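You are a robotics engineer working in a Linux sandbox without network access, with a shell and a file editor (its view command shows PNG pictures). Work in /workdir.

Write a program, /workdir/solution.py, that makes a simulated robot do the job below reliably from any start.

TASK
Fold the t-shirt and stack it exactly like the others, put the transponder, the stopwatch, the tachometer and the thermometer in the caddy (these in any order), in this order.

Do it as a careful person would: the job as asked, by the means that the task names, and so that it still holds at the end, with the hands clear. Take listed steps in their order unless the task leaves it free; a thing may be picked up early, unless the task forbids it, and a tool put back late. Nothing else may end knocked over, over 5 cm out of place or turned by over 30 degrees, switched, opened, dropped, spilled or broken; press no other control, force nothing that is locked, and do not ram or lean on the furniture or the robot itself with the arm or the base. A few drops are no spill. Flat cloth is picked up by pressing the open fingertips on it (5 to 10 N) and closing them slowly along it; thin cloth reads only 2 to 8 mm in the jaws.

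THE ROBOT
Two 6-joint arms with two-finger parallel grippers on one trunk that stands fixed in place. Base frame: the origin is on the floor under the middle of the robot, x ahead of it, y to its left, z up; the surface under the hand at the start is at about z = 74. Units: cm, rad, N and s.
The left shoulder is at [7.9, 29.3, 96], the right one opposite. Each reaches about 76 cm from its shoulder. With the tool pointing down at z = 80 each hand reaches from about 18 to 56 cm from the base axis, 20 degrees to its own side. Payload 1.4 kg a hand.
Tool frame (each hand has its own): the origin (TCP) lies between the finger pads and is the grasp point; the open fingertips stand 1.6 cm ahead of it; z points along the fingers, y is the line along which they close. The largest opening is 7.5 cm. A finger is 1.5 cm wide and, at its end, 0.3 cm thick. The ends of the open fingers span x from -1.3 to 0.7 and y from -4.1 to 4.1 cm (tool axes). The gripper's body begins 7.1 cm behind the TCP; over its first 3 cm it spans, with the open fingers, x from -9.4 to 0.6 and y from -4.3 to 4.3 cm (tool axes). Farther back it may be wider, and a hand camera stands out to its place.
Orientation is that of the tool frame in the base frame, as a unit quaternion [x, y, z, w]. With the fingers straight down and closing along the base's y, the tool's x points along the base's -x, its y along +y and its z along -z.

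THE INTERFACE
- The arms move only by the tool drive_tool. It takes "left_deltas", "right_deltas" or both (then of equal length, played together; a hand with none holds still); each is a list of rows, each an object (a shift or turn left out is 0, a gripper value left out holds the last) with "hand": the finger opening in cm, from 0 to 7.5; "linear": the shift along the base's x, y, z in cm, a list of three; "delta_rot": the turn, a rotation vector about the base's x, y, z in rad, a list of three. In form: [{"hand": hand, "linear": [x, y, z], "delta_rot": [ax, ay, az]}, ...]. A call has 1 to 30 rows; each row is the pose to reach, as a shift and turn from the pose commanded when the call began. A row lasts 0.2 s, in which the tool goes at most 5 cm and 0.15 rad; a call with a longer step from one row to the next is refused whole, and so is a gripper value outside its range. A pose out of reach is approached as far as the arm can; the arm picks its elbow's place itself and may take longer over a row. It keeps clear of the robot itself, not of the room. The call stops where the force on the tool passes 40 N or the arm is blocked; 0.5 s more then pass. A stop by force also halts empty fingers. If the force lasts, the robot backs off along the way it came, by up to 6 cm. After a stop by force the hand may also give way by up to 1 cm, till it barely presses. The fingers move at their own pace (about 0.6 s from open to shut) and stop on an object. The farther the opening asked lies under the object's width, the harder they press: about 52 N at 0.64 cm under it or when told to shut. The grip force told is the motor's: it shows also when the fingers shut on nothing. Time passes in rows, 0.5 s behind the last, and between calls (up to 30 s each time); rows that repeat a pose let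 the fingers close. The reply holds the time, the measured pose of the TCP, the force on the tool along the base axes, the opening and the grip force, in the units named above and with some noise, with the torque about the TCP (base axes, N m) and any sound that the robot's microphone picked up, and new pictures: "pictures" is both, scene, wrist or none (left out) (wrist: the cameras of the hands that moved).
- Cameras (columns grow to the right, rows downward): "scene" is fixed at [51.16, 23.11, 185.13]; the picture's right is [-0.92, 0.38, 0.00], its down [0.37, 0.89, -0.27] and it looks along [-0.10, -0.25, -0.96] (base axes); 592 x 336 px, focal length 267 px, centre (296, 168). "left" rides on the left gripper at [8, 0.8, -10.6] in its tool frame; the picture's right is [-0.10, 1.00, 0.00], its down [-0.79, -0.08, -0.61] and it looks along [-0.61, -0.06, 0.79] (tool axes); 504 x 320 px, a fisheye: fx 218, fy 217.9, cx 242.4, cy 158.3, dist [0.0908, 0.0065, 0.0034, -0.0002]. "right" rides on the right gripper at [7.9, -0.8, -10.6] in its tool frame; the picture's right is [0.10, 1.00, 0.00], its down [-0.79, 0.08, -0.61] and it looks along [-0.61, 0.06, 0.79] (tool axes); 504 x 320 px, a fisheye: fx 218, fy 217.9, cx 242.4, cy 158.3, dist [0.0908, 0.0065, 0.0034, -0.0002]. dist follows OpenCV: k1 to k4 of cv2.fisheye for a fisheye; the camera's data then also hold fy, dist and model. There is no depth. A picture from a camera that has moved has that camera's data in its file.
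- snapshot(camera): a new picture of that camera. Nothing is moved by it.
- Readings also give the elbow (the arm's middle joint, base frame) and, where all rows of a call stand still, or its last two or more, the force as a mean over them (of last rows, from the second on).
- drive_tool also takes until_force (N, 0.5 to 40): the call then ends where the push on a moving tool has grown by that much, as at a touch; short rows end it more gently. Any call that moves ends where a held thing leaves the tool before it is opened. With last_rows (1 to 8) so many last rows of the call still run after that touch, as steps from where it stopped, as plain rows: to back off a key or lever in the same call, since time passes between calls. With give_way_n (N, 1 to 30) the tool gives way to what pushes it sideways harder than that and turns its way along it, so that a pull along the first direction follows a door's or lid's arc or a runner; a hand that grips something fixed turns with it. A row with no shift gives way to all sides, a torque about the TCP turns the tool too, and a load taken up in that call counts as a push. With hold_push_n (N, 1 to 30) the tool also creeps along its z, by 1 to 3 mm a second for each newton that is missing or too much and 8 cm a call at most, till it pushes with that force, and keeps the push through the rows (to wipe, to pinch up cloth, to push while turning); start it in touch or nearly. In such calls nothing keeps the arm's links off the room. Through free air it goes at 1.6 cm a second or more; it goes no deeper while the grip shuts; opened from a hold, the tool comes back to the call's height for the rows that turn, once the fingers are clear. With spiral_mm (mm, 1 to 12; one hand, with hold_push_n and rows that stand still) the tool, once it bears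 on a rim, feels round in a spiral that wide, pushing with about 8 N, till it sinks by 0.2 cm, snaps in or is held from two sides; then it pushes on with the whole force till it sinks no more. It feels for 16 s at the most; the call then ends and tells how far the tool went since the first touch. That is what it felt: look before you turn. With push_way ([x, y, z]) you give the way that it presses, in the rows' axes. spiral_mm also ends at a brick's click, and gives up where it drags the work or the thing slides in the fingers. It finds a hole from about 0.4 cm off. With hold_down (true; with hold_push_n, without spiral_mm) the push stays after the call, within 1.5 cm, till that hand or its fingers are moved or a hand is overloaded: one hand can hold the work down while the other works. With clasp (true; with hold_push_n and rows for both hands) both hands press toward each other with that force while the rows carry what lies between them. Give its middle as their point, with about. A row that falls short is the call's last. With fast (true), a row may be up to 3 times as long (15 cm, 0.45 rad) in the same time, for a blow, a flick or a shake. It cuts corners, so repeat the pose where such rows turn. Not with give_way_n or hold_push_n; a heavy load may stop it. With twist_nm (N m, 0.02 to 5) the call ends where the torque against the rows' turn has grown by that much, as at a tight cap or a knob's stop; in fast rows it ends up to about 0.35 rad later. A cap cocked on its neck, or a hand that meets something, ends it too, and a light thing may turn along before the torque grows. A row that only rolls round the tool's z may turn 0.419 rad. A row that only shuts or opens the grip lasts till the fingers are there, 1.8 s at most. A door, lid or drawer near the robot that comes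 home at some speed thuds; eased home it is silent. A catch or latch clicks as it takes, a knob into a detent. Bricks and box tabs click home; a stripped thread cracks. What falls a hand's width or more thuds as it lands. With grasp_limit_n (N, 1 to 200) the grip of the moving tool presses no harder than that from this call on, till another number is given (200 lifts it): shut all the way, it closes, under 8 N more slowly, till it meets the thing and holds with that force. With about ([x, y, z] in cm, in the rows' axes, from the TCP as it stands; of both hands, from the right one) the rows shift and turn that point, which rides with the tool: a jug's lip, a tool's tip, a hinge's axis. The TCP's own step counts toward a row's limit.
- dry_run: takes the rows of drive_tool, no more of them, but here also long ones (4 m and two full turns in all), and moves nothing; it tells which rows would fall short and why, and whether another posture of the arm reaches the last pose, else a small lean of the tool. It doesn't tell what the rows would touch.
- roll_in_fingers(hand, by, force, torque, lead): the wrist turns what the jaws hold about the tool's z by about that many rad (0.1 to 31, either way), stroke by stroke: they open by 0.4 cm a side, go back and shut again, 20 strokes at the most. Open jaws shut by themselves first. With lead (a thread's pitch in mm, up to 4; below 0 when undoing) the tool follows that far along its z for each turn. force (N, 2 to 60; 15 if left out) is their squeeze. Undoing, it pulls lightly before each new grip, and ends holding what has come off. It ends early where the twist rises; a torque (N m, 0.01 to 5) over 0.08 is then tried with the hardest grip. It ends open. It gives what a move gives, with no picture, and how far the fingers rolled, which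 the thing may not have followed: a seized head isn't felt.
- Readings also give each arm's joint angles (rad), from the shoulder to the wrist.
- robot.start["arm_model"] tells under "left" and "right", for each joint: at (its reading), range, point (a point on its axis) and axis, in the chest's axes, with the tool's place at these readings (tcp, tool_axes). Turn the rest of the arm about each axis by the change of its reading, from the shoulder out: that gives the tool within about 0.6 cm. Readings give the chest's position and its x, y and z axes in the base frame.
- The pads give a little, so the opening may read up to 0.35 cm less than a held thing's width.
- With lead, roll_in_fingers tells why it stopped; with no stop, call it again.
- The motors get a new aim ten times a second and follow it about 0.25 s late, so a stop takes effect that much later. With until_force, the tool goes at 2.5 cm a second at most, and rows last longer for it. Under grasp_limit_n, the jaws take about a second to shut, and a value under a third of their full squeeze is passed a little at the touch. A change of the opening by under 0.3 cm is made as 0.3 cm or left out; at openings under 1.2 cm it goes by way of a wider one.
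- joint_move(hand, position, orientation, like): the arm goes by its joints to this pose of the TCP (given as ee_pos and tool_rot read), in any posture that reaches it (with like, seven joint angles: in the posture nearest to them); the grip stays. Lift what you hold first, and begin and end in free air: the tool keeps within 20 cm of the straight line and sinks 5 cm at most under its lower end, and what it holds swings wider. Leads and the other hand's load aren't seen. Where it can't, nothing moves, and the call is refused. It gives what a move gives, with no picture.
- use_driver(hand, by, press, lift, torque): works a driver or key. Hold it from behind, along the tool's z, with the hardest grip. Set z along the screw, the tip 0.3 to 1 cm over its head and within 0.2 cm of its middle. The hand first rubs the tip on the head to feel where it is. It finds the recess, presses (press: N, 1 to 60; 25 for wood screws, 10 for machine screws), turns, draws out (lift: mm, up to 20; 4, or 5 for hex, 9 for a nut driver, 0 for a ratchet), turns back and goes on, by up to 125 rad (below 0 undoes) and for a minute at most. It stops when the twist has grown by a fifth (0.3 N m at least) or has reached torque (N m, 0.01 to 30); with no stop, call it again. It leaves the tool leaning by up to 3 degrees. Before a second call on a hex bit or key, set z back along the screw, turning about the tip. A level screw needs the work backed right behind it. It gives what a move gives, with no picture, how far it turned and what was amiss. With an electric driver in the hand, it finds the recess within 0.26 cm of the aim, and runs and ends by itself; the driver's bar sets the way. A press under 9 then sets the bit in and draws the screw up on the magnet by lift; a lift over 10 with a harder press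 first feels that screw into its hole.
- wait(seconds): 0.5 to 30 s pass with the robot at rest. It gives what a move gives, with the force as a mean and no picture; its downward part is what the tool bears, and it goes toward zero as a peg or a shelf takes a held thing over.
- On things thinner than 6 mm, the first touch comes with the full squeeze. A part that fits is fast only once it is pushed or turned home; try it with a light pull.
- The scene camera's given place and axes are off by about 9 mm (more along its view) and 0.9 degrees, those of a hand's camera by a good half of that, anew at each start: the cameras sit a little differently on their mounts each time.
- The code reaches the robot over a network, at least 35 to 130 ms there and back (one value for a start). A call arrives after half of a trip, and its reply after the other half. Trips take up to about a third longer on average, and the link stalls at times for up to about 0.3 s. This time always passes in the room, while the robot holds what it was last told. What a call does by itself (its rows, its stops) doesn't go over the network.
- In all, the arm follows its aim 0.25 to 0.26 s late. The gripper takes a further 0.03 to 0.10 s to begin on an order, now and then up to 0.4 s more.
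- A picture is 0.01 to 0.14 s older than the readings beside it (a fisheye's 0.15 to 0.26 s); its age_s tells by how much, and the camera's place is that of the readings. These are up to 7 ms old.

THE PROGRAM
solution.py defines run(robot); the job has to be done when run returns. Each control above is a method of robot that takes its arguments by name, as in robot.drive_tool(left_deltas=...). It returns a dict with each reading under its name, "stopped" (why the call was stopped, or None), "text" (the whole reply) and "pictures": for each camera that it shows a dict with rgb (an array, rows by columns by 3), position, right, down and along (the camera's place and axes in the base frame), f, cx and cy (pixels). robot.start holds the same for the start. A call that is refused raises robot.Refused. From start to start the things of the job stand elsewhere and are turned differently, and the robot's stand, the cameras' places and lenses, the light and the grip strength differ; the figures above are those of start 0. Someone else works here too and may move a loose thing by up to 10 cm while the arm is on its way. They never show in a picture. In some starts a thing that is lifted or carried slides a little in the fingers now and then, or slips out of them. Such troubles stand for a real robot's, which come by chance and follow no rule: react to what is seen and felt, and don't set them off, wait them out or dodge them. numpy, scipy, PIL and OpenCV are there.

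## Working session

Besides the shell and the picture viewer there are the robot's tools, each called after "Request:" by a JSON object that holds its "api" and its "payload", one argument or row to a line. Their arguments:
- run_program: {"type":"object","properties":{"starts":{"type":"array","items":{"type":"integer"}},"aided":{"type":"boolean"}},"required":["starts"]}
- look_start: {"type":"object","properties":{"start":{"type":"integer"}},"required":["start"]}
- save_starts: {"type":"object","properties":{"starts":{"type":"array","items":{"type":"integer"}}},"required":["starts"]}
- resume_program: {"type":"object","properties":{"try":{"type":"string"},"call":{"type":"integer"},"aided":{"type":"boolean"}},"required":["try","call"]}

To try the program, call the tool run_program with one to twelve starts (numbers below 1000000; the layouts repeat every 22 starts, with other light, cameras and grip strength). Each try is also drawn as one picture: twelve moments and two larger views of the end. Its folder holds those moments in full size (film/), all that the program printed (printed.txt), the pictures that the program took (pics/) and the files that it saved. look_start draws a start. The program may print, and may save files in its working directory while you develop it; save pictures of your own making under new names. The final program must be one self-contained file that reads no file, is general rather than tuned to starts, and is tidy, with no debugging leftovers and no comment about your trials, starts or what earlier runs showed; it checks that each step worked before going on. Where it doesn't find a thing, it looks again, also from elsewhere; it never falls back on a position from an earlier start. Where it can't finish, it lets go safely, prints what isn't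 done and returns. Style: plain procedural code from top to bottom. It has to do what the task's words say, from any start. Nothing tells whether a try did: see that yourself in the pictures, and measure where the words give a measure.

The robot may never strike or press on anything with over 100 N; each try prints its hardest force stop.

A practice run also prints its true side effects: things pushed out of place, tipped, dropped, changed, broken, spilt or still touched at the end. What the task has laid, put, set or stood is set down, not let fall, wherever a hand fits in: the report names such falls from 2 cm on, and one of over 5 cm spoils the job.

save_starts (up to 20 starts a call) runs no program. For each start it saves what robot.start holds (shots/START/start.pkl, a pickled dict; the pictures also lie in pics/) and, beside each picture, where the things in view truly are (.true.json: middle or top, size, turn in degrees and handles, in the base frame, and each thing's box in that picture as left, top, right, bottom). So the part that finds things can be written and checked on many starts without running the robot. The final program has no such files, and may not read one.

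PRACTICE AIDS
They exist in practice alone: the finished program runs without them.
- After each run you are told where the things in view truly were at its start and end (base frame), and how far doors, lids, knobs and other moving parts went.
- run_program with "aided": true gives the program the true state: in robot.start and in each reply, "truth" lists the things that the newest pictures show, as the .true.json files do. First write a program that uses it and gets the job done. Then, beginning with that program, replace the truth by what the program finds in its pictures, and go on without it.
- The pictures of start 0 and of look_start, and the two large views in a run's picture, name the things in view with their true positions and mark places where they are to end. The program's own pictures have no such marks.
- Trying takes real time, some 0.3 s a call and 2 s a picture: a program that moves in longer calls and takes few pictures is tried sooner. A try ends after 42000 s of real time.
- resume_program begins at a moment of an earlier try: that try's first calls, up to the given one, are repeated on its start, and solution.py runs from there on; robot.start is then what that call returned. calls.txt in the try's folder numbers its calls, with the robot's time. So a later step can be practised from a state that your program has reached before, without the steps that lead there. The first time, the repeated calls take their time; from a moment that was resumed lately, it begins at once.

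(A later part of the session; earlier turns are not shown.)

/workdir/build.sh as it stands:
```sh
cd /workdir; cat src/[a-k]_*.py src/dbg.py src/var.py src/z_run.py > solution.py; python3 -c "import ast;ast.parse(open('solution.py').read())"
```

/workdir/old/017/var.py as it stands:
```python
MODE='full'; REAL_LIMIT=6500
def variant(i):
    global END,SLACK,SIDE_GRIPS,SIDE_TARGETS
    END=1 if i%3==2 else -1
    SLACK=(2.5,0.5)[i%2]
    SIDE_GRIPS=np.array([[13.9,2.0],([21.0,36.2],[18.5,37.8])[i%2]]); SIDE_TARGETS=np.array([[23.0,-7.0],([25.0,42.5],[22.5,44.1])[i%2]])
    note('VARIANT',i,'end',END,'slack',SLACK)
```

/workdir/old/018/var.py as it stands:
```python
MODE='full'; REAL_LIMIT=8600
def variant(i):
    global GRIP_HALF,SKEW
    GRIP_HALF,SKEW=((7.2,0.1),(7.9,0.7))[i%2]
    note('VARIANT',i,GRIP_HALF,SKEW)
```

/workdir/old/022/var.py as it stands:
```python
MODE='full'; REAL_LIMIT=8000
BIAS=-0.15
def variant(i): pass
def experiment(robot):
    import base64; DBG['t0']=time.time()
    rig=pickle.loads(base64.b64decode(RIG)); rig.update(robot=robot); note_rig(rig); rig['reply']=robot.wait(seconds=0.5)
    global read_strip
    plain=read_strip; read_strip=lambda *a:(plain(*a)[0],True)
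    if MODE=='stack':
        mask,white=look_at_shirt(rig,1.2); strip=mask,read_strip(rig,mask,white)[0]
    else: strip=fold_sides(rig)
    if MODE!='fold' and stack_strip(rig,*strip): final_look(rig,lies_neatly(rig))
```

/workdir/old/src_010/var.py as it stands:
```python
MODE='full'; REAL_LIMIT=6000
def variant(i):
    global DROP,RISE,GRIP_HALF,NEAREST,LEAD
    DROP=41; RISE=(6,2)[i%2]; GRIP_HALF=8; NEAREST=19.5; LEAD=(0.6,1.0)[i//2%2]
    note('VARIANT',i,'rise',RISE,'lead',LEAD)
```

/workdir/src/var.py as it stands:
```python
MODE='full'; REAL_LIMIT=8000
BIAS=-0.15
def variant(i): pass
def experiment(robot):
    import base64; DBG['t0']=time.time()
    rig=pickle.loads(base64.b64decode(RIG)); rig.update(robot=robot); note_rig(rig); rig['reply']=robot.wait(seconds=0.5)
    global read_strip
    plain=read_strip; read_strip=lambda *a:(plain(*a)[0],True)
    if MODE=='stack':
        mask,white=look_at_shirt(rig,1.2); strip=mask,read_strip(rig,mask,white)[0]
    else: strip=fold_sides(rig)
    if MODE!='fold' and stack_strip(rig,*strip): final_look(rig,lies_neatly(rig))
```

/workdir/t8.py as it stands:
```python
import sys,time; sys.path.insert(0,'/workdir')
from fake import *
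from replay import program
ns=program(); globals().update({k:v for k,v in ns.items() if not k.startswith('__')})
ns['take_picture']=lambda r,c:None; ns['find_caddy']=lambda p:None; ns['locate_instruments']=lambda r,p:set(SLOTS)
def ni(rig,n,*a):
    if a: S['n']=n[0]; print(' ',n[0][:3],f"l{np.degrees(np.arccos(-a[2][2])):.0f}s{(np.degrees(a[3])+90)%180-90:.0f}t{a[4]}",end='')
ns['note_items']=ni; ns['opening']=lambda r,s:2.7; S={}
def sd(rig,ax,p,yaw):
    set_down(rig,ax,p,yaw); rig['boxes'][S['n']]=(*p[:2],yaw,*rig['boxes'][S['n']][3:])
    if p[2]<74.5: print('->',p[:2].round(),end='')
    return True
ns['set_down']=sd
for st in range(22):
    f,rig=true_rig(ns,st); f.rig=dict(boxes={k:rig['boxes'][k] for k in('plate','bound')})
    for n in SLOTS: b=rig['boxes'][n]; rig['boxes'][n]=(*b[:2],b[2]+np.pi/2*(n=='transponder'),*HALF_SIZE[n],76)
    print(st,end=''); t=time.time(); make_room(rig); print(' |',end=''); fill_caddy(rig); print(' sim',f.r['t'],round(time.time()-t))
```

```bash
cd /workdir; export OMP_NUM_THREADS=1; (OPEN=1 python t6.py 0 4 8 13 18 21 > /tmp/a.txt 2>&1 &) ; python t8.py; cat /tmp/a.txt
```

```text
0  the l27s10t0-> [59. 34.]  tra l0s-90t0-> [46. 34.] |  tra l0s0t0  the l20s0t0  sto l0s0t0  tac l0s-10t0 sim 118.4 4
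1  the l20s0t0-> [43. 39.]  tra l0s0t0-> [56. 28.] |  tra l14s0t0  the l0s0t0  sto l0s-0t0  tac l0s0t0 sim 122.8 4
2  the l27s0t0-> [59. 32.]  tra l0s0t0-> [43. 32.] |  tra l0s0t0  the l20s0t0  sto l0s0t0  tac l0s0t0 sim 121.2 4
3  the l0s-10t0-> [43. 49.]  tra l0s0t0-> [44. 37.] |  tra l0s0t0  the l0s0t0  sto l20s0t0  tac l0s0t0 sim 129.4 4
4  tra l34s0t0-> [56. 32.]  the l0s0t0-> [50. 27.] |  tra l14s0t0  the l0s0t0  sto l14s0t0  tac l0s0t0 sim 120.8 4
5  the l14s0t0-> [50. 41.]  tra l0s-0t0-> [48. 48.] |  tra l0s0t0  the l0s0t0  sto l20s-0t0  tac l50s23t-0.3-> [48. 49.]  tac l8s0t0 sim 142.6 5
6  the l0s0t0-> [43. 37.]  tra l0s-0t0-> [42. 44.] |  tra l0s0t0  the l0s0t0  sto l8s0t0  tac l27s0t0-> [55. 33.]  tac l8s0t0 sim 136.4 5
7  the l8s-0t0-> [60. 37.]  tra l0s0t0-> [42. 43.] |  tra l0s0t0  the l20s0t0  sto l8s0t0  tac l0s0t0 sim 121.6 4
8  the l30s-5t0.17-> [56. 30.]  tra l0s0t0-> [54. 37.] |  tra l8s0t0  the l14s0t0  sto l27s0t0-> [55. 39.]  tac l0s0t0  sto l14s0t0 sim 140.0 5
9  the l20s0t0-> [54. 42.] |  tra l0s-0t0  the l14s0t0  sto l0s-10t0  tac l8s21t-0.17 sim 113.4 4
10  the l0s0t0-> [52. 45.]  tra l0s0t0-> [52. 54.] |  tra l14s0t0  the l8s0t0  sto l0s0t0  tac l42s17t-0.17-> [53. 46.]  tac l14s0t0 sim 141.0 5
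11  tra l0s0t0-> [51. 28.]  the l20s0t0-> [55. 35.] |  tra l0s0t0  the l8s0t0  sto l41s0t0-> [55. 28.]  tac l14s10t0-> [43. 39.]  sto l8s0t0  tac l0s0t0 sim 159.0 5
12  the l8s0t0-> [54. 34.]  tra l0s-0t0-> [53. 40.]  tac l36s-26t0.17-> [62. 40.] |  tra l8s0t0  the l8s0t0  sto l0s0t0  tac l27s0t0-> [55. 38.]  tac l14s0t0 sim 154.8 5
13  the l0s0t0-> [50. 28.]  tra l0s0t0-> [42. 33.] |  tra l0s0t0  the l0s0t0  sto l8s0t0  tac l27s0t0-> [55. 28.]  tac l8s0t0 sim 137.2 4
14  tra l14s0t0-> [45. 27.]  the l8s10t0.17-> [59. 27.] |  tra l0s0t0  the l20s0t0  sto l8s-21t-0.17  tac l0s0t0 sim 124.2 4
15  the l0s0t0-> [51. 32.]  tra l0s0t0-> [42. 32.] |  tra l0s0t0  the l0s0t0  sto l14s-10t0  tac l14s0t0 sim 118.6 4
16  the l0s0t0-> [52. 40.]  tra l0s0t0-> [43. 38.]  sto l27s0t0-> [53. 49.] |  tra l0s0t0  the l8s0t0  sto l14s0t0  tac l0s10t0 sim 142.8 5
17  the l14s0t0-> [62. 39.]  tra l0s0t0-> [46. 29.] |  tra l0s0t0  the l27s0t0-> [62. 39.]  sto l0s0t0  tac l8s0t0  the l27s0t0-> [55. 38.]  the l14s0t0 sim 155.6 5
18  the l27s-10t0-> [53. 41.]  tra l0s0t0-> [44. 39.] |  tra l0s0t0  the l8s0t0  sto l20s-10t0  tac l27s0t0-> [55. 39.]  tac l14s0t0 sim 139.6 5
19  the l14s0t0-> [56. 37.]  tra l0s0t0-> [48. 50.] |  tra l8s0t0  the l14s0t0  sto l0s0t0  tac l20s0t0 sim 123.4 4
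20  the l0s0t0-> [54. 27.]  tra l0s0t0-> [42. 27.] |  tra l0s0t0  the l8s0t0  sto l41s41t0-> [55. 38.]  tac l0s0t0  sto l14s0t0 sim 138.4 5
21  the l34s0t0-> [59. 28.]  tra l0s0t0-> [44. 28.] |  tra l0s0t0  the l20s0t0  sto l34s21t0-> [57. 39.]  tac l0s0t0  sto l14s0t0 sim 141.8 5
-- 0 middle 3.1 pile [ 30.4 -32.9   0.1]
   sim 248.8 cpu 8.8 -1.3 side*(23) side*(18) fold(19) -2.5 top*(19) fold(20)
-- 4 middle -4.4 pile [ 30.1 -42.8   0. ]
   sim 176.4 cpu 5.4 -0.6 fold(18) -0.5 fold(20)
-- 8 middle -4.1 pile [ 29.  -42.2   0. ]
   sim 226.6 cpu 8.0 -1.9 top*(19) fold(21) -1.9 side(23) fold(18)
-- 13 middle -3.1 pile [ 30.  -40.2   0.1]
   sim 158.8 cpu 6.5 -0.8 top*(19) side(22) side*(18) fold(18)
-- 18 middle 8.3 pile [ 29.9 -27.5   0.1]
   sim 271.2 cpu 9.7 -1.8 top*(18) fold(20) -2.0 top*(19) side(21) side*(20) fold(19)
-- 21 middle -3.1 pile [ 30.7 -40.3   0.1]
   sim 112.6 cpu 3.8 -1.0 top*(19) fold(21)
```

```bash
cd /workdir; sed -i "s/REAL_LIMIT=8000/REAL_LIMIT=9500/" src/var.py; sh build.sh; mkdir -p old/023; cp src/*.py old/023/
```

```text
(no output)
```

Request:
{"api": "run_program", "payload": {
  "starts": [33,34,35,36,37,38,39,40,41,42,43,44],
  "aided": true
}}

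```text
start 33: the program ran to its end; ended at 725 s after 518 calls; force stops 0; side effects: none; picture: runs/023_start33/film.png
truly, at the start (base frame, cm): orange club t-shirt middle [42.1, -4.5, 77.5], its own corners (two of the hem, then the upper outer ends) [[50.2, -5.0, 74.2], [42.6, -6.8, 74.1], [40.4, 5.3, 74.1], [48.2, -11.8, 74.3]], the middle of its top edge [33.0, 0.8, 74.1], 17% lying open; transponder middle [51.3, 21.9, 74.8], turned 65.0 degrees; race caddy top [28.2, 31.7, 74.4], turned -90.0 degrees; stopwatch middle [69.4, 28.3, 74.8], turned 88.0 degrees; tachometer middle [43.7, 43.1, 74.9], turned 36.0 degrees; thermometer middle [59.5, 22.5, 74.9], turned -110.0 degrees; caddy middle [28.2, 31.7, 75.7], turned -90.0 degrees; folded club t-shirt middle [29.7, -39.5, 77.1], turned -91.0 degrees; folded club t-shirt middle [29.5, -40.5, 75.0], turned -94.0 degrees
truly, at the end (base frame, cm): orange club t-shirt middle [29.3, -39.3, 79.6], its own corners (two of the hem, then the upper outer ends) [[42.0, -32.8, 78.4], [38.7, -46.7, 79.2], [36.1, -38.7, 79.2], [30.5, -40.1, 78.7]], the middle of its top edge [42.1, -36.9, 79.5], 28% lying open; transponder middle [32.0, 28.2, 75.2], turned 92.0 degrees; race caddy top [28.2, 31.7, 74.4], turned -90.0 degrees; stopwatch middle [25.5, 28.4, 75.2], turned -175.0 degrees; tachometer middle [24.3, 35.4, 75.3], turned -178.0 degrees; thermometer middle [31.5, 34.7, 75.3], turned 1.0 degrees; caddy middle [28.2, 31.7, 75.7], turned -90.0 degrees; folded club t-shirt middle [29.7, -39.5, 77.1], turned -91.0 degrees; folded club t-shirt middle [29.5, -40.5, 75.0], turned -94.0 degrees
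truly, parts that move: bit case lid turns from 0 (shut) to 180 (open) degrees: 180 at the start, 180 to 180 on the way, 180 at the end

start 34: the program ran to its end; ended at 851 s after 604 calls; force stops 0; side effects: none; picture: runs/023_start34/film.png
truly, at the start (base frame, cm): orange club t-shirt middle [42.0, 2.7, 77.7], its own corners (two of the hem, then the upper outer ends) [[40.8, 9.5, 74.2], [43.8, 5.0, 74.2], [43.0, -8.3, 74.1], [35.7, 4.1, 74.5]], the middle of its top edge [41.3, -0.7, 79.8], 17% lying open; transponder middle [45.9, 30.0, 74.8], turned -88.0 degrees; race caddy top [28.2, 36.7, 74.4], turned -90.0 degrees; stopwatch middle [44.7, 37.9, 74.8], turned 149.0 degrees; tachometer middle [66.9, 32.7, 74.9], turned -13.0 degrees; thermometer middle [53.4, 23.9, 74.9], turned -122.0 degrees; caddy middle [28.2, 36.7, 75.7], turned -90.0 degrees; folded club t-shirt middle [30.1, -33.9, 77.1], turned -85.0 degrees; folded club t-shirt middle [30.3, -34.5, 75.0], turned -88.0 degrees
truly, at the end (base frame, cm): orange club t-shirt middle [29.6, -33.1, 79.8], its own corners (two of the hem, then the upper outer ends) [[37.2, -25.4, 78.6], [35.6, -41.8, 78.3], [35.0, -33.7, 78.7], [33.7, -29.9, 78.7]], the middle of its top edge [42.6, -30.7, 77.4], 31% lying open; transponder middle [31.9, 33.4, 75.2], turned 95.0 degrees; race caddy top [28.2, 36.7, 74.4], turned -90.0 degrees; stopwatch middle [25.5, 33.5, 75.2], turned -180.0 degrees; tachometer middle [56.1, 43.4, 74.9], turned -74.0 degrees; thermometer middle [31.4, 40.2, 75.3], turned 0.0 degrees; folded club t-shirt middle [30.1, -33.9, 77.1], turned -85.0 degrees; folded club t-shirt middle [30.3, -34.5, 75.0], turned -88.0 degrees; caddy middle [28.2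, 36.7, 75.7], turned -90.0 degrees
truly, parts that move: bit case lid turns from 0 (shut) to 180 (open) degrees: 180 at the start, 180 to 180 on the way, 180 at the end
Not done: not in the caddy: tachometer

start 35: the program ran to its end; ended at 957 s after 627 calls; force stops 0; side effects: none; picture: runs/023_start35/film.png
truly, at the start (base frame, cm): orange club t-shirt middle [42.1, -4.5, 77.5], its own corners (two of the hem, then the upper outer ends) [[50.2, -5.0, 74.2], [42.6, -6.8, 74.1], [40.4, 5.3, 74.1], [48.2, -11.8, 74.3]], the middle of its top edge [33.0, 0.8, 74.1], 17% lying open; transponder middle [41.9, 23.9, 74.8], turned -97.0 degrees; race caddy top [28.2, 31.7, 74.4], turned -90.0 degrees; stopwatch middle [52.1, 37.2, 74.8], turned -30.0 degrees; tachometer middle [65.7, 27.5, 74.9], turned -84.0 degrees; thermometer middle [48.0, 23.3, 74.9], turned -143.0 degrees; caddy middle [28.2, 31.7, 75.7], turned -90.0 degrees; folded club t-shirt middle [30.0, -40.2, 77.1], turned -87.0 degrees; folded club t-shirt middle [30.0, -40.8, 75.0], turned -89.0 degrees
truly, at the end (base frame, cm): orange club t-shirt middle [29.3, -40.1, 79.7], its own corners (two of the hem, then the upper outer ends) [[38.8, -34.0, 78.7], [39.0, -49.5, 78.8], [35.2, -40.7, 78.6], [33.3, -41.0, 78.6]], the middle of its top edge [41.5, -37.4, 78.2], 30% lying open; transponder middle [31.6, 28.5, 75.2], turned 90.0 degrees; race caddy top [28.2, 31.7, 74.4], turned -90.0 degrees; stopwatch middle [25.3, 28.8, 75.2], turned 2.0 degrees; tachometer middle [24.7, 35.4, 75.3], turned 1.0 degrees; thermometer middle [31.1, 35.7, 75.3], turned 0.0 degrees; caddy middle [28.2, 31.7, 75.7], turned -90.0 degrees; folded club t-shirt middle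 [30.0, -40.8, 75.0], turned -89.0 degrees
truly, parts that move: bit case lid turns from 0 (shut) to 180 (open) degrees: 180 at the start, 180 to 180 on the way, 180 at the end

start 36: the program ran to its end; ended at 542 s after 385 calls; force stops 0; side effects: none; picture: runs/023_start36/film.png
truly, at the start (base frame, cm): orange club t-shirt middle [42.0, -2.3, 77.7], its own corners (two of the hem, then the upper outer ends) [[40.8, 4.5, 74.2], [43.8, 0.0, 74.2], [43.0, -13.3, 74.1], [35.7, -0.9, 74.5]], the middle of its top edge [41.3, -5.7, 79.8], 17% lying open; transponder middle [56.2, 19.4, 74.8], turned -24.0 degrees; race caddy top [28.2, 31.7, 74.4], turned -90.0 degrees; stopwatch middle [47.8, 42.8, 74.8], turned 82.0 degrees; tachometer middle [51.5, 33.6, 74.9], turned -3.0 degrees; thermometer middle [61.8, 23.6, 74.9], turned 178.0 degrees; caddy middle [28.2, 31.7, 75.7], turned -90.0 degrees; folded club t-shirt middle [30.1, -42.8, 77.1], turned -89.0 degrees; folded club t-shirt middle [29.9, -43.6, 75.0], turned -91.0 degrees
truly, at the end (base frame, cm): orange club t-shirt middle [28.9, -43.0, 79.7], its own corners (two of the hem, then the upper outer ends) [[37.0, -36.2, 80.3], [37.1, -53.0, 78.2], [35.0, -44.6, 78.9], [33.1, -35.1, 79.7]], the middle of its top edge [41.5, -40.9, 78.3], 30% lying open; transponder middle [31.7, 29.0, 75.2], turned 92.0 degrees; race caddy top [28.2, 31.7, 74.4], turned -90.0 degrees; stopwatch middle [25.4, 28.6, 75.2], turned 173.0 degrees; tachometer middle [24.9, 35.5, 75.3], turned 2.0 degrees; thermometer middle [31.4, 35.6, 75.3], turned 1.0 degrees; caddy middle [28.2, 31.7, 75.7], turned -90.0 degrees; folded club t-shirt middle [30.1, -42.8, 77.1], turned -89.0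 degrees; folded club t-shirt middle [29.9, -43.6, 75.0], turned -91.0 degrees
truly, parts that move: bit case lid turns from 0 (shut) to 180 (open) degrees: 180 at the start, 180 to 180 on the way, 180 at the end

start 37: the program ran to its end; ended at 1434 s after 949 calls; force stops 0; side effects: none; picture: runs/023_start37/film.png
truly, at the start (base frame, cm): orange club t-shirt middle [42.0, 2.7, 77.7], its own corners (two of the hem, then the upper outer ends) [[40.8, 9.5, 74.2], [43.8, 5.0, 74.2], [43.0, -8.3, 74.1], [35.7, 4.1, 74.5]], the middle of its top edge [41.3, -0.7, 79.8], 17% lying open; transponder middle [42.2, 29.0, 74.8], turned -161.0 degrees; race caddy top [28.2, 36.7, 74.4], turned -90.0 degrees; stopwatch middle [47.4, 44.8, 74.8], turned -168.0 degrees; tachometer middle [57.9, 39.3, 74.9], turned -87.0 degrees; thermometer middle [49.7, 28.8, 74.9], turned -40.0 degrees; caddy middle [28.2, 36.7, 75.7], turned -90.0 degrees; folded club t-shirt middle [30.1, -37.8, 77.1], turned -89.0 degrees; folded club t-shirt middle [29.9, -38.6, 75.0], turned -91.0 degrees
truly, at the end (base frame, cm): orange club t-shirt middle [46.2, 9.7, 74.5], its own corners (two of the hem, then the upper outer ends) [[62.9, -16.0, 74.2], [29.6, -13.8, 74.7], [38.6, 24.0, 75.8], [69.5, 20.7, 74.5]], the middle of its top edge [43.7, 30.0, 74.2], 83% lying open; transponder middle [42.2, 31.6, 74.8], turned -177.0 degrees; race caddy top [28.1, 36.7, 74.4], turned -90.0 degrees; stopwatch middle [24.9, 33.2, 75.2], turned 180.0 degrees; tachometer middle [24.6, 39.5, 75.3], turned 1.0 degrees; thermometer middle [31.3, 38.6, 75.3], turned 1.0 degrees; folded club t-shirt middle [30.1, -37.8, 77.1], turned -89.0 degrees; caddy middle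 [28.1, 36.7, 75.7], turned -90.0 degrees; folded club t-shirt middle [29.9, -38.6, 75.0], turned -91.0 degrees
truly, parts that move: bit case lid turns from 0 (shut) to 180 (open) degrees: 180 at the start, 180 to 180 on the way, 180 at the end
Not done: time
Not done: not in the caddy: transponder

start 38: the program ran to its end; ended at 1443 s after 888 calls; force stops 0; side effects: none; picture: runs/023_start38/film.png
truly, at the start (base frame, cm): orange club t-shirt middle [44.0, 5.3, 77.7], its own corners (two of the hem, then the upper outer ends) [[45.2, -1.5, 74.2], [42.2, 2.9, 74.2], [43.0, 16.3, 74.1], [50.3, 3.9, 74.5]], the middle of its top edge [44.7, 8.7, 79.8], 16% lying open; transponder middle [44.6, 36.3, 74.8], turned -58.0 degrees; race caddy top [28.2, 41.7, 74.4], turned -90.0 degrees; stopwatch middle [62.5, 38.0, 74.8], turned -42.0 degrees; tachometer middle [42.8, 50.6, 74.9], turned 33.0 degrees; thermometer middle [52.1, 33.4, 74.9], turned -68.0 degrees; caddy middle [28.2, 41.7, 75.7], turned -90.0 degrees; folded club t-shirt middle [29.4, -30.2, 77.1], turned -87.0 degrees; folded club t-shirt middle [29.5, -30.8, 75.0], turned -89.0 degrees
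truly, at the end (base frame, cm): orange club t-shirt middle [44.7, 8.6, 75.0], its own corners (two of the hem, then the upper outer ends) [[42.6, -16.3, 75.0], [61.0, -9.8, 74.2], [59.2, 25.4, 74.4], [35.4, 13.5, 77.2]], the middle of its top edge [32.0, 24.3, 74.2], 68% lying open; transponder middle [31.4, 38.1, 75.2], turned 89.0 degrees; race caddy top [28.2, 41.7, 74.4], turned -90.0 degrees; stopwatch middle [25.0, 38.6, 75.2], turned 19.0 degrees; tachometer middle [24.6, 44.7, 75.3], turned -1.0 degrees; thermometer middle [31.2, 45.1, 75.3], turned -3.0 degrees; folded club t-shirt middle [29.3, -30.6, 77.1], turned -87.0 degrees; folded club t-shirt middle [29.4, -30.9, 75.0], turned -89.0 degrees; caddy middle [28.2, 41.7, 75.7], turned -90.0 degrees
truly, parts that move: bit case lid turns from 0 (shut) to 180 (open) degrees: 180 at the start, 180 to 180 on the way, 180 at the end
Not done: the shirt could not be spread and folded

start 39: the program ran to its end; ended at 847 s after 533 calls; force stops 0; side effects: none; picture: runs/023_start39/film.png
truly, at the start (base frame, cm): orange club t-shirt middle [47.0, -2.3, 77.7], its own corners (two of the hem, then the upper outer ends) [[45.8, 4.5, 74.2], [48.8, 0.0, 74.2], [48.0, -13.3, 74.1], [40.7, -0.9, 74.5]], the middle of its top edge [46.3, -5.7, 79.8], 17% lying open; transponder middle [47.2, 23.6, 74.8], turned -81.0 degrees; race caddy top [33.2, 31.7, 74.4], turned -90.0 degrees; stopwatch middle [52.3, 41.1, 74.8], turned -121.0 degrees; tachometer middle [55.1, 31.9, 74.9], turned -57.0 degrees; thermometer middle [56.5, 19.5, 74.9], turned -156.0 degrees; caddy middle [33.2, 31.7, 75.7], turned -90.0 degrees; folded club t-shirt middle [34.7, -37.3, 77.1], turned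 -85.0 degrees; folded club t-shirt middle [34.9, -37.7, 75.0], turned -87.0 degrees
truly, at the end (base frame, cm): orange club t-shirt middle [43.2, 1.8, 74.9], its own corners (two of the hem, then the upper outer ends) [[67.1, -5.7, 74.2], [62.6, 11.8, 74.2], [40.0, 8.3, 75.5], [36.2, -6.4, 74.1]], the middle of its top edge [21.5, -1.1, 74.2], 66% lying open; transponder middle [36.7, 27.7, 75.2], turned 90.0 degrees; race caddy top [33.2, 31.8, 74.4], turned -90.0 degrees; stopwatch middle [30.9, 29.4, 75.2], turned 0.0 degrees; tachometer middle [30.1, 35.8, 75.3], turned 0.0 degrees; thermometer middle [36.9, 34.2, 75.3], turned 1.0 degrees; caddy middle [33.2, 31.8, 75.7], turned -90.0 degrees; folded club t-shirt middle [34.7, -37.3, 77.1], turned -85.0 degrees; folded club t-shirt middle [34.9, -37.7, 75.0], turned -87.0 degrees
Not done: the shirt could not be spread and folded

start 40: the program ran to its end; ended at 519 s after 392 calls; force stops 0; side effects: none; picture: runs/023_start40/film.png
truly, at the start (base frame, cm): orange club t-shirt middle [42.1, 5.5, 77.5], its own corners (two of the hem, then the upper outer ends) [[50.2, 5.0, 74.2], [42.6, 3.2, 74.1], [40.4, 15.3, 74.1], [48.2, -1.8, 74.3]], the middle of its top edge [33.0, 10.8, 74.1], 17% lying open; transponder middle [45.7, 36.2, 74.8], turned 90.0 degrees; race caddy top [28.2, 41.7, 74.4], turned -90.0 degrees; stopwatch middle [46.4, 50.7, 74.8], turned 16.0 degrees; tachometer middle [63.7, 41.1, 74.9], turned -45.0 degrees; thermometer middle [62.3, 32.1, 74.9], turned 152.0 degrees; caddy middle [28.2, 41.7, 75.7], turned -90.0 degrees; folded club t-shirt middle [29.9, -27.5, 77.1], turned -87.0 degrees; folded club t-shirt middle [29.9, -28.1, 75.0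], turned -89.0 degrees
truly, at the end (base frame, cm): orange club t-shirt middle [27.8, -27.4, 79.5], its own corners (two of the hem, then the upper outer ends) [[38.9, -18.7, 79.4], [36.5, -34.5, 78.3], [36.0, -28.4, 78.7], [32.5, -25.9, 78.7]], the middle of its top edge [39.8, -25.3, 78.5], 29% lying open; transponder middle [31.8, 38.5, 75.2], turned 89.0 degrees; race caddy top [28.1, 41.7, 74.4], turned -90.0 degrees; stopwatch middle [25.7, 38.7, 75.2], turned 0.0 degrees; tachometer middle [25.3, 45.9, 75.3], turned -1.0 degrees; thermometer middle [32.0, 44.5, 75.3], turned 179.0 degrees; folded club t-shirt middle [29.9, -27.5, 77.1], turned -87.0 degrees; caddy middle [28.1, 41.7, 75.7], turned -90.0 degrees
truly, parts that move: bit case lid turns from 0 (shut) to 180 (open) degrees: 180 at the start, 180 to 180 on the way, 180 at the end

start 41: the program ran to its end; ended at 842 s after 533 calls; force stops 0; side effects: none; picture: runs/023_start41/film.png
truly, at the start (base frame, cm): orange club t-shirt middle [42.1, 5.5, 77.5], its own corners (two of the hem, then the upper outer ends) [[50.2, 5.0, 74.2], [42.6, 3.2, 74.1], [40.4, 15.3, 74.1], [48.2, -1.8, 74.3]], the middle of its top edge [33.0, 10.8, 74.1], 17% lying open; transponder middle [47.6, 34.7, 74.8], turned 74.0 degrees; race caddy top [28.2, 41.7, 74.4], turned -90.0 degrees; stopwatch middle [43.3, 43.0, 74.8], turned -100.0 degrees; tachometer middle [55.9, 48.2, 74.9], turned 155.0 degrees; thermometer middle [58.5, 35.2, 74.9], turned -58.0 degrees; caddy middle [28.2, 41.7, 75.7], turned -90.0 degrees; folded club t-shirt middle [30.1, -32.8, 77.1], turned -89.0 degrees; folded club t-shirt middle [29.9, -33.6, 75.0], turned -91.0 degrees
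truly, at the end (base frame, cm): orange club t-shirt middle [40.2, 7.7, 75.0], its own corners (two of the hem, then the upper outer ends) [[66.9, -2.8, 74.2], [55.7, 29.4, 74.2], [24.7, 25.1, 74.2], [29.2, -15.8, 74.1]], the middle of its top edge [33.9, 5.0, 74.2], 69% lying open; transponder middle [31.9, 37.8, 75.2], turned 92.0 degrees; race caddy top [28.3, 41.7, 74.4], turned -90.0 degrees; stopwatch middle [25.7, 38.4, 75.2], turned 2.0 degrees; tachometer middle [24.9, 44.2, 75.3], turned 180.0 degrees; thermometer middle [31.4, 44.4, 75.3], turned 0.0 degrees; folded club t-shirt middle [30.1, -32.8, 77.1], turned -89.0 degrees; folded club t-shirt middle [29.9, -33.6, 75.0], turned -91.0 degrees; caddy middle [28.3, 41.7, 75.7], turned -90.0 degrees
truly, parts that move: bit case lid turns from 0 (shut) to 180 (open) degrees: 180 at the start, 180 to 180 on the way, 180 at the end
Not done: the shirt could not be spread and folded

start 42: the program ran to its end; ended at 915 s after 586 calls; force stops 0; side effects: none; picture: runs/023_start42/film.png
truly, at the start (base frame, cm): orange club t-shirt middle [44.0, -4.7, 77.7], its own corners (two of the hem, then the upper outer ends) [[45.2, -11.5, 74.2], [42.2, -7.0, 74.2], [43.0, 6.3, 74.1], [50.3, -6.1, 74.5]], the middle of its top edge [44.7, -1.3, 79.8], 16% lying open; transponder middle [44.9, 24.9, 74.8], turned -119.0 degrees; race caddy top [28.2, 31.7, 74.4], turned -90.0 degrees; stopwatch middle [68.3, 37.4, 74.8], turned 25.0 degrees; tachometer middle [44.5, 34.4, 74.9], turned 54.0 degrees; thermometer middle [53.0, 24.9, 74.9], turned -45.0 degrees; caddy middle [28.2, 31.7, 75.7], turned -90.0 degrees; folded club t-shirt middle [29.3, -42.6, 77.1], turned -90.0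 degrees
truly, at the end (base frame, cm): orange club t-shirt middle [40.3, -5.7, 75.1], its own corners (two of the hem, then the upper outer ends) [[26.7, 13.8, 74.8], [52.1, -1.2, 75.8], [29.3, -24.1, 76.1], [57.8, 7.6, 74.8]], the middle of its top edge [50.3, -19.4, 74.2], 52% lying open; transponder middle [31.8, 27.9, 75.2], turned -90.0 degrees; race caddy top [28.2, 31.7, 74.4], turned -90.0 degrees; stopwatch middle [25.0, 27.4, 75.2], turned 179.0 degrees; tachometer middle [24.8, 34.4, 75.3], turned -179.0 degrees; thermometer middle [31.0, 34.1, 75.8], turned 1.0 degrees; caddy middle [28.2, 31.7, 75.7], turned -90.0 degrees; folded club t-shirt middle [29.3, -42.6, 77.1], turned -90.0 degrees; folded club t-shirt middle [29.1, -43.5, 75.0], turned -93.0 degrees
truly, parts that move: bit case lid turns from 0 (shut) to 180 (open) degrees: 180 at the start, 180 to 180 on the way, 180 at the end
Not done: the shirt could not be spread and folded

start 43: the program ran to its end; ended at 1350 s after 869 calls; force stops 0; side effects: none; picture: runs/023_start43/film.png
truly, at the start (base frame, cm): orange club t-shirt middle [43.9, -2.5, 77.5], its own corners (two of the hem, then the upper outer ends) [[35.8, -2.1, 74.2], [43.4, -0.2, 74.1], [45.6, -12.3, 74.1], [37.8, 4.8, 74.3]], the middle of its top edge [53.0, -7.8, 74.1], 17% lying open; transponder middle [48.0, 25.8, 74.8], turned -82.0 degrees; race caddy top [28.2, 31.7, 74.4], turned -90.0 degrees; stopwatch middle [56.1, 42.5, 74.8], turned 132.0 degrees; tachometer middle [50.1, 33.9, 74.9], turned 12.0 degrees; thermometer middle [68.3, 23.1, 74.9], turned 106.0 degrees; caddy middle [28.2, 31.7, 75.7], turned -90.0 degrees; folded club t-shirt middle [30.7, -40.3,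 77.1], turned -86.0 degrees; folded club t-shirt middle [30.8, -40.9, 75.0], turned -89.0 degrees
truly, at the end (base frame, cm): orange club t-shirt middle [29.0, -40.9, 79.6], its own corners (two of the hem, then the upper outer ends) [[39.4, -35.1, 78.8], [40.3, -44.7, 78.4], [37.0, -41.0, 78.7], [32.5, -36.9, 79.1]], the middle of its top edge [40.2, -39.1, 78.5], 28% lying open; transponder middle [30.7, 28.7, 75.2], turned 92.0 degrees; race caddy top [27.1, 32.0, 74.4], turned -89.0 degrees; stopwatch middle [22.9, 27.9, 75.2], turned -180.0 degrees; tachometer middle [22.2, 35.1, 75.3], turned 180.0 degrees; thermometer middle [27.2, 33.1, 75.3], turned -176.0 degrees; caddy middle [27.1, 32.0, 75.7], turned -89.0 degrees; folded club t-shirt middle [30.7, -40.3, 77.1], turned -86.0 degrees; folded club t-shirt middle [30.8, -40.9, 75.0], turned -89.0 degrees
truly, parts that move: bit case lid turns from 0 (shut) to 180 (open) degrees: 180 at the start, 180 to 180 on the way, 180 at the end

start 44: the program ran to its end; ended at 397 s after 311 calls; force stops 0; side effects: none; picture: runs/023_start44/film.png
truly, at the start (base frame, cm): orange club t-shirt middle [44.0, 0.3, 77.7], its own corners (two of the hem, then the upper outer ends) [[45.2, -6.5, 74.2], [42.2, -2.0, 74.2], [43.0, 11.3, 74.1], [50.3, -1.1, 74.5]], the middle of its top edge [44.7, 3.7, 79.8], 16% lying open; transponder middle [40.1, 29.0, 74.8], turned -88.0 degrees; race caddy top [28.2, 36.7, 74.4], turned -90.0 degrees; stopwatch middle [51.9, 40.1, 74.8], turned 149.0 degrees; tachometer middle [40.3, 39.9, 74.9], turned 169.0 degrees; thermometer middle [63.9, 26.0, 74.9], turned -144.0 degrees; caddy middle [28.2, 36.7, 75.7], turned -90.0 degrees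; folded club t-shirt middle [30.4, -32.9, 77.1], turned -83.0 degrees; folded club t-shirt middle [30.7, -33.3, 75.0], turned -85.0 degrees
truly, at the end (base frame, cm): orange club t-shirt middle [27.3, -32.8, 80.1], its own corners (two of the hem, then the upper outer ends) [[33.0, -23.1, 78.7], [37.6, -41.2, 78.4], [31.4, -33.5, 79.5], [31.8, -31.0, 78.7]], the middle of its top edge [38.6, -30.3, 78.3], 27% lying open; transponder middle [31.0, 33.6, 75.2], turned 88.0 degrees; race caddy top [28.2, 36.7, 74.4], turned -90.0 degrees; stopwatch middle [25.1, 33.7, 75.2], turned 180.0 degrees; tachometer middle [25.1, 40.4, 75.3], turned 179.0 degrees; thermometer middle [31.0, 40.4, 75.3], turned 0.0 degrees; folded club t-shirt middle [30.4, -32.9, 77.1], turned -83.0 degrees; caddy middle [28.2, 36.7, 75.7], turned -90.0 degrees
truly, parts that move: bit case lid turns from 0 (shut) to 180 (open) degrees: 180 at the start, 180 to 180 on the way, 180 at the end
```

```bash
cd /workdir; export OMP_NUM_THREADS=1; ls -la runs/023_*/log.pkl | awk '{print $5/1e6, $9}'; python summ.py 023 33 34 35 36 37 38 39 40 41 42 43 44 | sed 's/a[0-9]\.[0-9] //g' | cut -c1-1100
```

```text
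23.4878 runs/023_start33/log.pkl
20.4452 runs/023_start34/log.pkl
29.3312 runs/023_start35/log.pkl
16.2793 runs/023_start36/log.pkl
39.9585 runs/023_start37/log.pkl
31.4652 runs/023_start38/log.pkl
15.9966 runs/023_start39/log.pkl
17.8015 runs/023_start40/log.pkl
18.1258 runs/023_start41/log.pkl
20.3203 runs/023_start42/log.pkl
33.2421 runs/023_start43/log.pkl
12.935 runs/023_start44/log.pkl
33 : |#53 A263 L45 L54 |#75 A1115U SIDE |#82 A1370U SIDE* |#89 A1642 SIDE* |#96 A1507U FOLD |#106 STRIP A813 SIDE* |#113 A1272 SIDE* |#120 A1528U FOLD |#130 STRIP JUTS [3.  1.6 1.4] PRINT [ 2.9 -1.1] 79 END False L29 L53 |#178 A575 L52 |#191 A868 TOP* |#198 A1135 SIDE |#205 A1690U FOLD |#215 STRIP JUTS [0.2 1.5 0.9] PRINT [0.8 0.2] 68 END True  t=None real=5430
34 : |#69 A279 L53 |#82 A991 TOP* |#89 A1247 GUESS |#97 A847 L54 |#110 A739 GUESS |#117 A1445U TOP |#125 A987U GUESS |#132 A822 TOP* |#139 A973U GUESS |#147 A798 TOP* |#154 A1112 GUESS |#161 A953 L54 |#174 A1168 SIDE |#182 A1313U SIDE* |#189 A1327 SIDE* |#196 A1426U FOLD |#206 STRIP JUTS [1.2 1.3 1.6] PRINT [ 2.2 -1.5] 68 END True  t=None real=5193
35 : |#53 A272 L48 |#66 A698 GUESS |#73 A1106 TOP* |#80 A1229U GUESS |#87 A777 L45 L54 |#109 A1183 SIDE* |#116 A1071 GUESS |#126 A981U TOP* |#133 A1094 GUESS |#140 A982U L54 |#153 A1130 SIDE* |#161 A1282U SIDE #162!lay_anew/pinch: "stopped in row 23 (left hand): the arm was blocked (arm near the rob |#169 A1477U SIDE* |#176 A1486U SIDE* |#183 A1489U SIDE |#190 A1497U FOLD |#200 STRIP JUTS [3.6 0.5 2.2] PRINT [ 3.5 -1.6] 59 END False L48 |#239 A825 GUESS |#246 A675 L54 |#259 A1113 TOP* |#266 A1343U SIDE |#273 A1608U FOLD |#283 STRIP JUTS [1.5 1.6 0.8] PRINT [1.5 0. ] 70 END True  t=None real=6841
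36 : |#62 A273 L45 L52 |#84 A927 TOP* |#91 A685 GUESS |#98 A801 TOP* |#105 A665 GUESS |#112 A763 L54 |#125 A1025U TOP* |#132 A1296 SIDE |#139 A1481 SIDE* |#146 A1502U FOLD |#156 STRIP JUTS [0.3 1.4 0.2] PRINT [ 1.7 -1.2] 73 END True  t=None real=4122
37 : |#51 A262 L52 |#64 A992 TOP* |#71 A1110 SIDE |#78 A1233 GUESS |#85 A1420U FOLD |#95 STRIP #103!pinch_middle/pinch: stopped in row 5 (left hand): the held thing left the tool |#107 A883U GUESS |#114 A1194 L53 |#127 A984 GUESS |#134 A1311U SIDE |#141 A1282U SIDE |#148 A1316U SIDE* |#155 A1543 SIDE* |#162 A1436U FOLD |#172 STRIP JUTS [2.1 0.9 0.8] PRINT [ 2.5 -2.2] 75 END False L31 L53 |#221 A1020 GUESS |#228 A1296U SIDE |#235 A1459U TOP |#243 A987U GUESS |#250 A952 TOP* |#257 A1108U GUESS |#265 A862 L54 |#278 A1196 SIDE* |#286 A1187 SIDE* |#294 A1200 SIDE |#302 A1305U SIDE* |#309 A1363 SIDE* |#316 A1402U FOLD |#326 STRIP JUTS [2.1 2.7 2. ] PRINT [ 2.4 -0.8] 72 END False L48 |#366 A743 GUESS |#373 A604 L54 |#386 A1048 GUESS |#393 A1381U FOLD |#403 STRIP JUTS [2.7 2.4 0.9] PRINT [2.2 0.6] 65 END False L49 |#443 A775 GUESS |#450 A1533 TOP* |#457 A1537 TOP |#465 A1391 SIDE t=None real=9802
38 : |#65 A269 L40 L50 |#87 A866 GUESS |#94 A1419 TOP |#101 A1110 GUESS |#108 A824 L54 |#121 A846 GUESS |#128 A1522U TOP |#138 A857 GUESS |#145 A962 L54 |#158 A782 GUESS |#165 A1019 L48 |#178 A1091U GUESS |#185 A1414 SIDE* |#192 A1534U FOLD |#202 STRIP JUTS [3.3 0.3 1.9] END False L51 |#241 A733 GUESS |#248 A1539 TOP* |#256 A1533 TOP* |#265 A1034U GUESS |#272 A717 L53 |#285 A981 GUESS |#292 A1631U TOP |#300 A908U GUESS |#307 A1000 L54 |#320 A901 GUESS |#327 A498 L48 |#340 A660 GUESS |#347 A1143 TOP* |#354 A973 GUESS |#362 A920 L54 |#375 A999 GUESS |#382 A1200 SIDE |#389 A1408 SIDE* #390!lay_anew/pinch: stopped in row 21 (right hand): the arm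 was blocked (hand on somethin |#393 A1414 SIDE* |#400 A1386U FOLD |#410 STRIP A951U SIDE |#417 A1135U GUESS |#424 A1141 SIDE* |#431 A1220U SIDE t=1275.8 real=9129
39 : |#54 A265 L50 |#67 A899 TOP* |#74 A709 GUESS |#81 A724 TOP* |#88 A752 GUESS |#95 A525 L54 |#108 A806 GUESS |#115 A1324 SIDE |#122 A1349 TOP* |#129 A1347 TOP |#139 A1048 GUESS |#146 A875U TOP* |#153 A1224 GUESS |#160 A751 L54 |#173 A917 GUESS |#180 A1571 TOP #181!lay_anew/pinch: left hand : row 29 (row 29: the arm is stretched; short by 0.2 cm and |#189 A1222 GUESS |#196 A1223 |#200 A1238 GUESS |#207 A1017U TOP* |#214 A1269 GUESS |#221 A770 L54 |#234 A1124 TOP* |#241 A1177 GUESS t=719.9 real=5860
40 : |#53 A261 L44 L54 |#75 A1008 TOP* |#82 A1039U GUESS |#89 A933 L41 L54 |#111 A811 GUESS |#118 A1411 SIDE* |#125 A1566U FOLD |#135 STRIP JUTS [1.8 1.7 0.2] PRINT [-0.4 -0.1] 64 END True  t=None real=3563
41 : |#53 A258 L44 L54 |#75 A1127U SIDE |#82 A1461U SIDE* |#89 A1508 SIDE* #90!lay_anew/pinch: stopped in row 21 (right hand): the arm was blocked (hand on somethin |#93 A1510 SIDE* |#100 A1502U FOLD |#110 STRIP A864U SIDE* |#117 A1099 GUESS |#124 A841U TOP |#132 A1181U GUESS |#140 A809 L54 |#153 A1037 GUESS |#160 A1407 SIDE |#168 A1582 SIDE* |#175 A1532U FOLD |#185 STRIP A731 SIDE* |#192 A1420 SIDE |#199 A1420 SIDE |#206 A1422 TOP |#213 A1176 GUESS |#220 A1156 L50 |#233 A857 TOP* |#240 A1417U TOP |#247 A1413U TOP t=733.5 real=6122
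42 : |#56 A267 L50 |#69 A962 TOP* |#76 A1122U GUESS |#83 A926 TOP* |#90 A1214 GUESS |#97 A880 L53 |#110 A1079 GUESS |#117 A1450 TOP* |#124 A1270 GUESS |#131 A966 L53 |#144 A1128 SIDE* |#151 A1398 SIDE* |#158 A1335U TOP |#166 A984U GUESS |#173 A756 L53 |#186 A576 L49 |#199 A927 GUESS |#206 A1340U SIDE |#213 A1498U FOLD |#223 STRIP A786 SIDE* |#230 A1160 GUESS |#237 A1207U L54 |#250 A1114U TOP* |#257 A1192 GUESS t=756.8 real=6146
43 : |#58 A274 L36 L54 |#80 A696 GUESS |#87 A1454U TOP |#95 A1558U FOLD |#105 STRIP A806 SIDE* |#112 A1171 SIDE* |#119 A1318U SIDE |#126 A1368U FOLD |#136 STRIP JUTS [ 1.8  0.7 -0.6] PRINT [-1.4  3. ] 61 END False L29 L48 |#185 A1129 GUESS |#192 A1156U L53 |#205 A1138 SIDE |#212 A1298 SIDE* |#220 A1598U TOP |#227 A1168U GUESS |#235 A1461U TOP |#243 A1187U GUESS |#250 A904 L53 |#263 A1183 SIDE* |#272 A1127 SIDE* |#279 A1309U SIDE* |#288 A1484 SIDE* |#295 A1440U FOLD |#305 STRIP JUTS [ 1.7  1.2 -0.7] PRINT [-0.9  3.4] 67 END False L29 L54 |#354 A686 GUESS |#361 A1093U SIDE |#369 A1332 SIDE* |#376 A1612 SIDE* |#383 A1632U FOLD |#393 STRIP JUTS [-0.1  1.2 -0.7] PRINT [-0.1 -1.1] 67 END True  t=None real=8857
44 : |#56 A268 L42 L44 L49 |#87 A723 GUESS |#96 A1613 SIDE* |#103 A1372U FOLD |#113 STRIP JUTS [ 0.2  1.1 -0.3] PRINT [-0.  -1.6] 68 END True  t=None real=2907
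```

```bash
cd /workdir && ls && wc -l src/*.py && cat src/var.py && cat build.sh
```

```text
build.sh
cal1.py
cal2.py
cal3.py
cal4.py
cal5.py
cal6.py
ds.py
ds2.py
e1.py
e2.py
ev.py
exp_dry.py
fake.py
fitballs.py
fitballs2.py
g2.py
gapchk.py
lay.py
lg.sh
mont.py
mt.py
n1.py
n10.py
n11.py
n12.py
n13.py
n14.py
n15.py
n2.py
n3.py
n4.py
n5.py
n6.py
n7.py
n8.py
n9.py
old
ortho.py
pics
pinchstat.py
q1.py
q10.py
q2.py
q3.py
q4.py
q5.py
q6.py
q7.py
q8.py
q9.py
r1.py
rd.py
replay.py
res.py
rod.py
runs
sheet.py
shots
si.py
solution.py
src
st.py
start0
sub.py
summ.py
sv.py
sv2.py
t10.py
t4.py
t5.py
t6.py
t7.py
t8.py
t9.py
tpl.py
v
view1.py
view2.py
view3.py
view4.py
view5.py
view6.py
view7.py
view8.py
view9.py
z1.py
z10.py
z11.py
z12.py
z13.py
z2.py
z3.py
z4.py
z5.py
z6.py
z7.py
z8.py
z9.py
  159 src/a_arm.py
  246 src/b_move.py
  105 src/c_cam.py
  116 src/d_cal.py
   60 src/dbg.py
  124 src/e_shape.py
  144 src/f_room.py
  123 src/g_pinch.py
  248 src/h_spread.py
  137 src/i_fold.py
  218 src/k_items.py
   12 src/var.py
   23 src/z_run.py
 1715 total
MODE='full'; REAL_LIMIT=9500
BIAS=-0.15
def variant(i): pass
def experiment(robot):
    import base64; DBG['t0']=time.time()
    rig=pickle.loads(base64.b64decode(RIG)); rig.update(robot=robot); note_rig(rig); rig['reply']=robot.wait(seconds=0.5)
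    global read_strip
    plain=read_strip; read_strip=lambda *a:(plain(*a)[0],True)
    if MODE=='stack':
        mask,white=look_at_shirt(rig,1.2); strip=mask,read_strip(rig,mask,white)[0]
    else: strip=fold_sides(rig)
    if MODE!='fold' and stack_strip(rig,*strip): final_look(rig,lies_neatly(rig))
cd /workdir; cat src/[a-k]_*.py src/dbg.py src/var.py src/z_run.py > solution.py; python3 -c "import ast;ast.parse(open('solution.py').read())"
```

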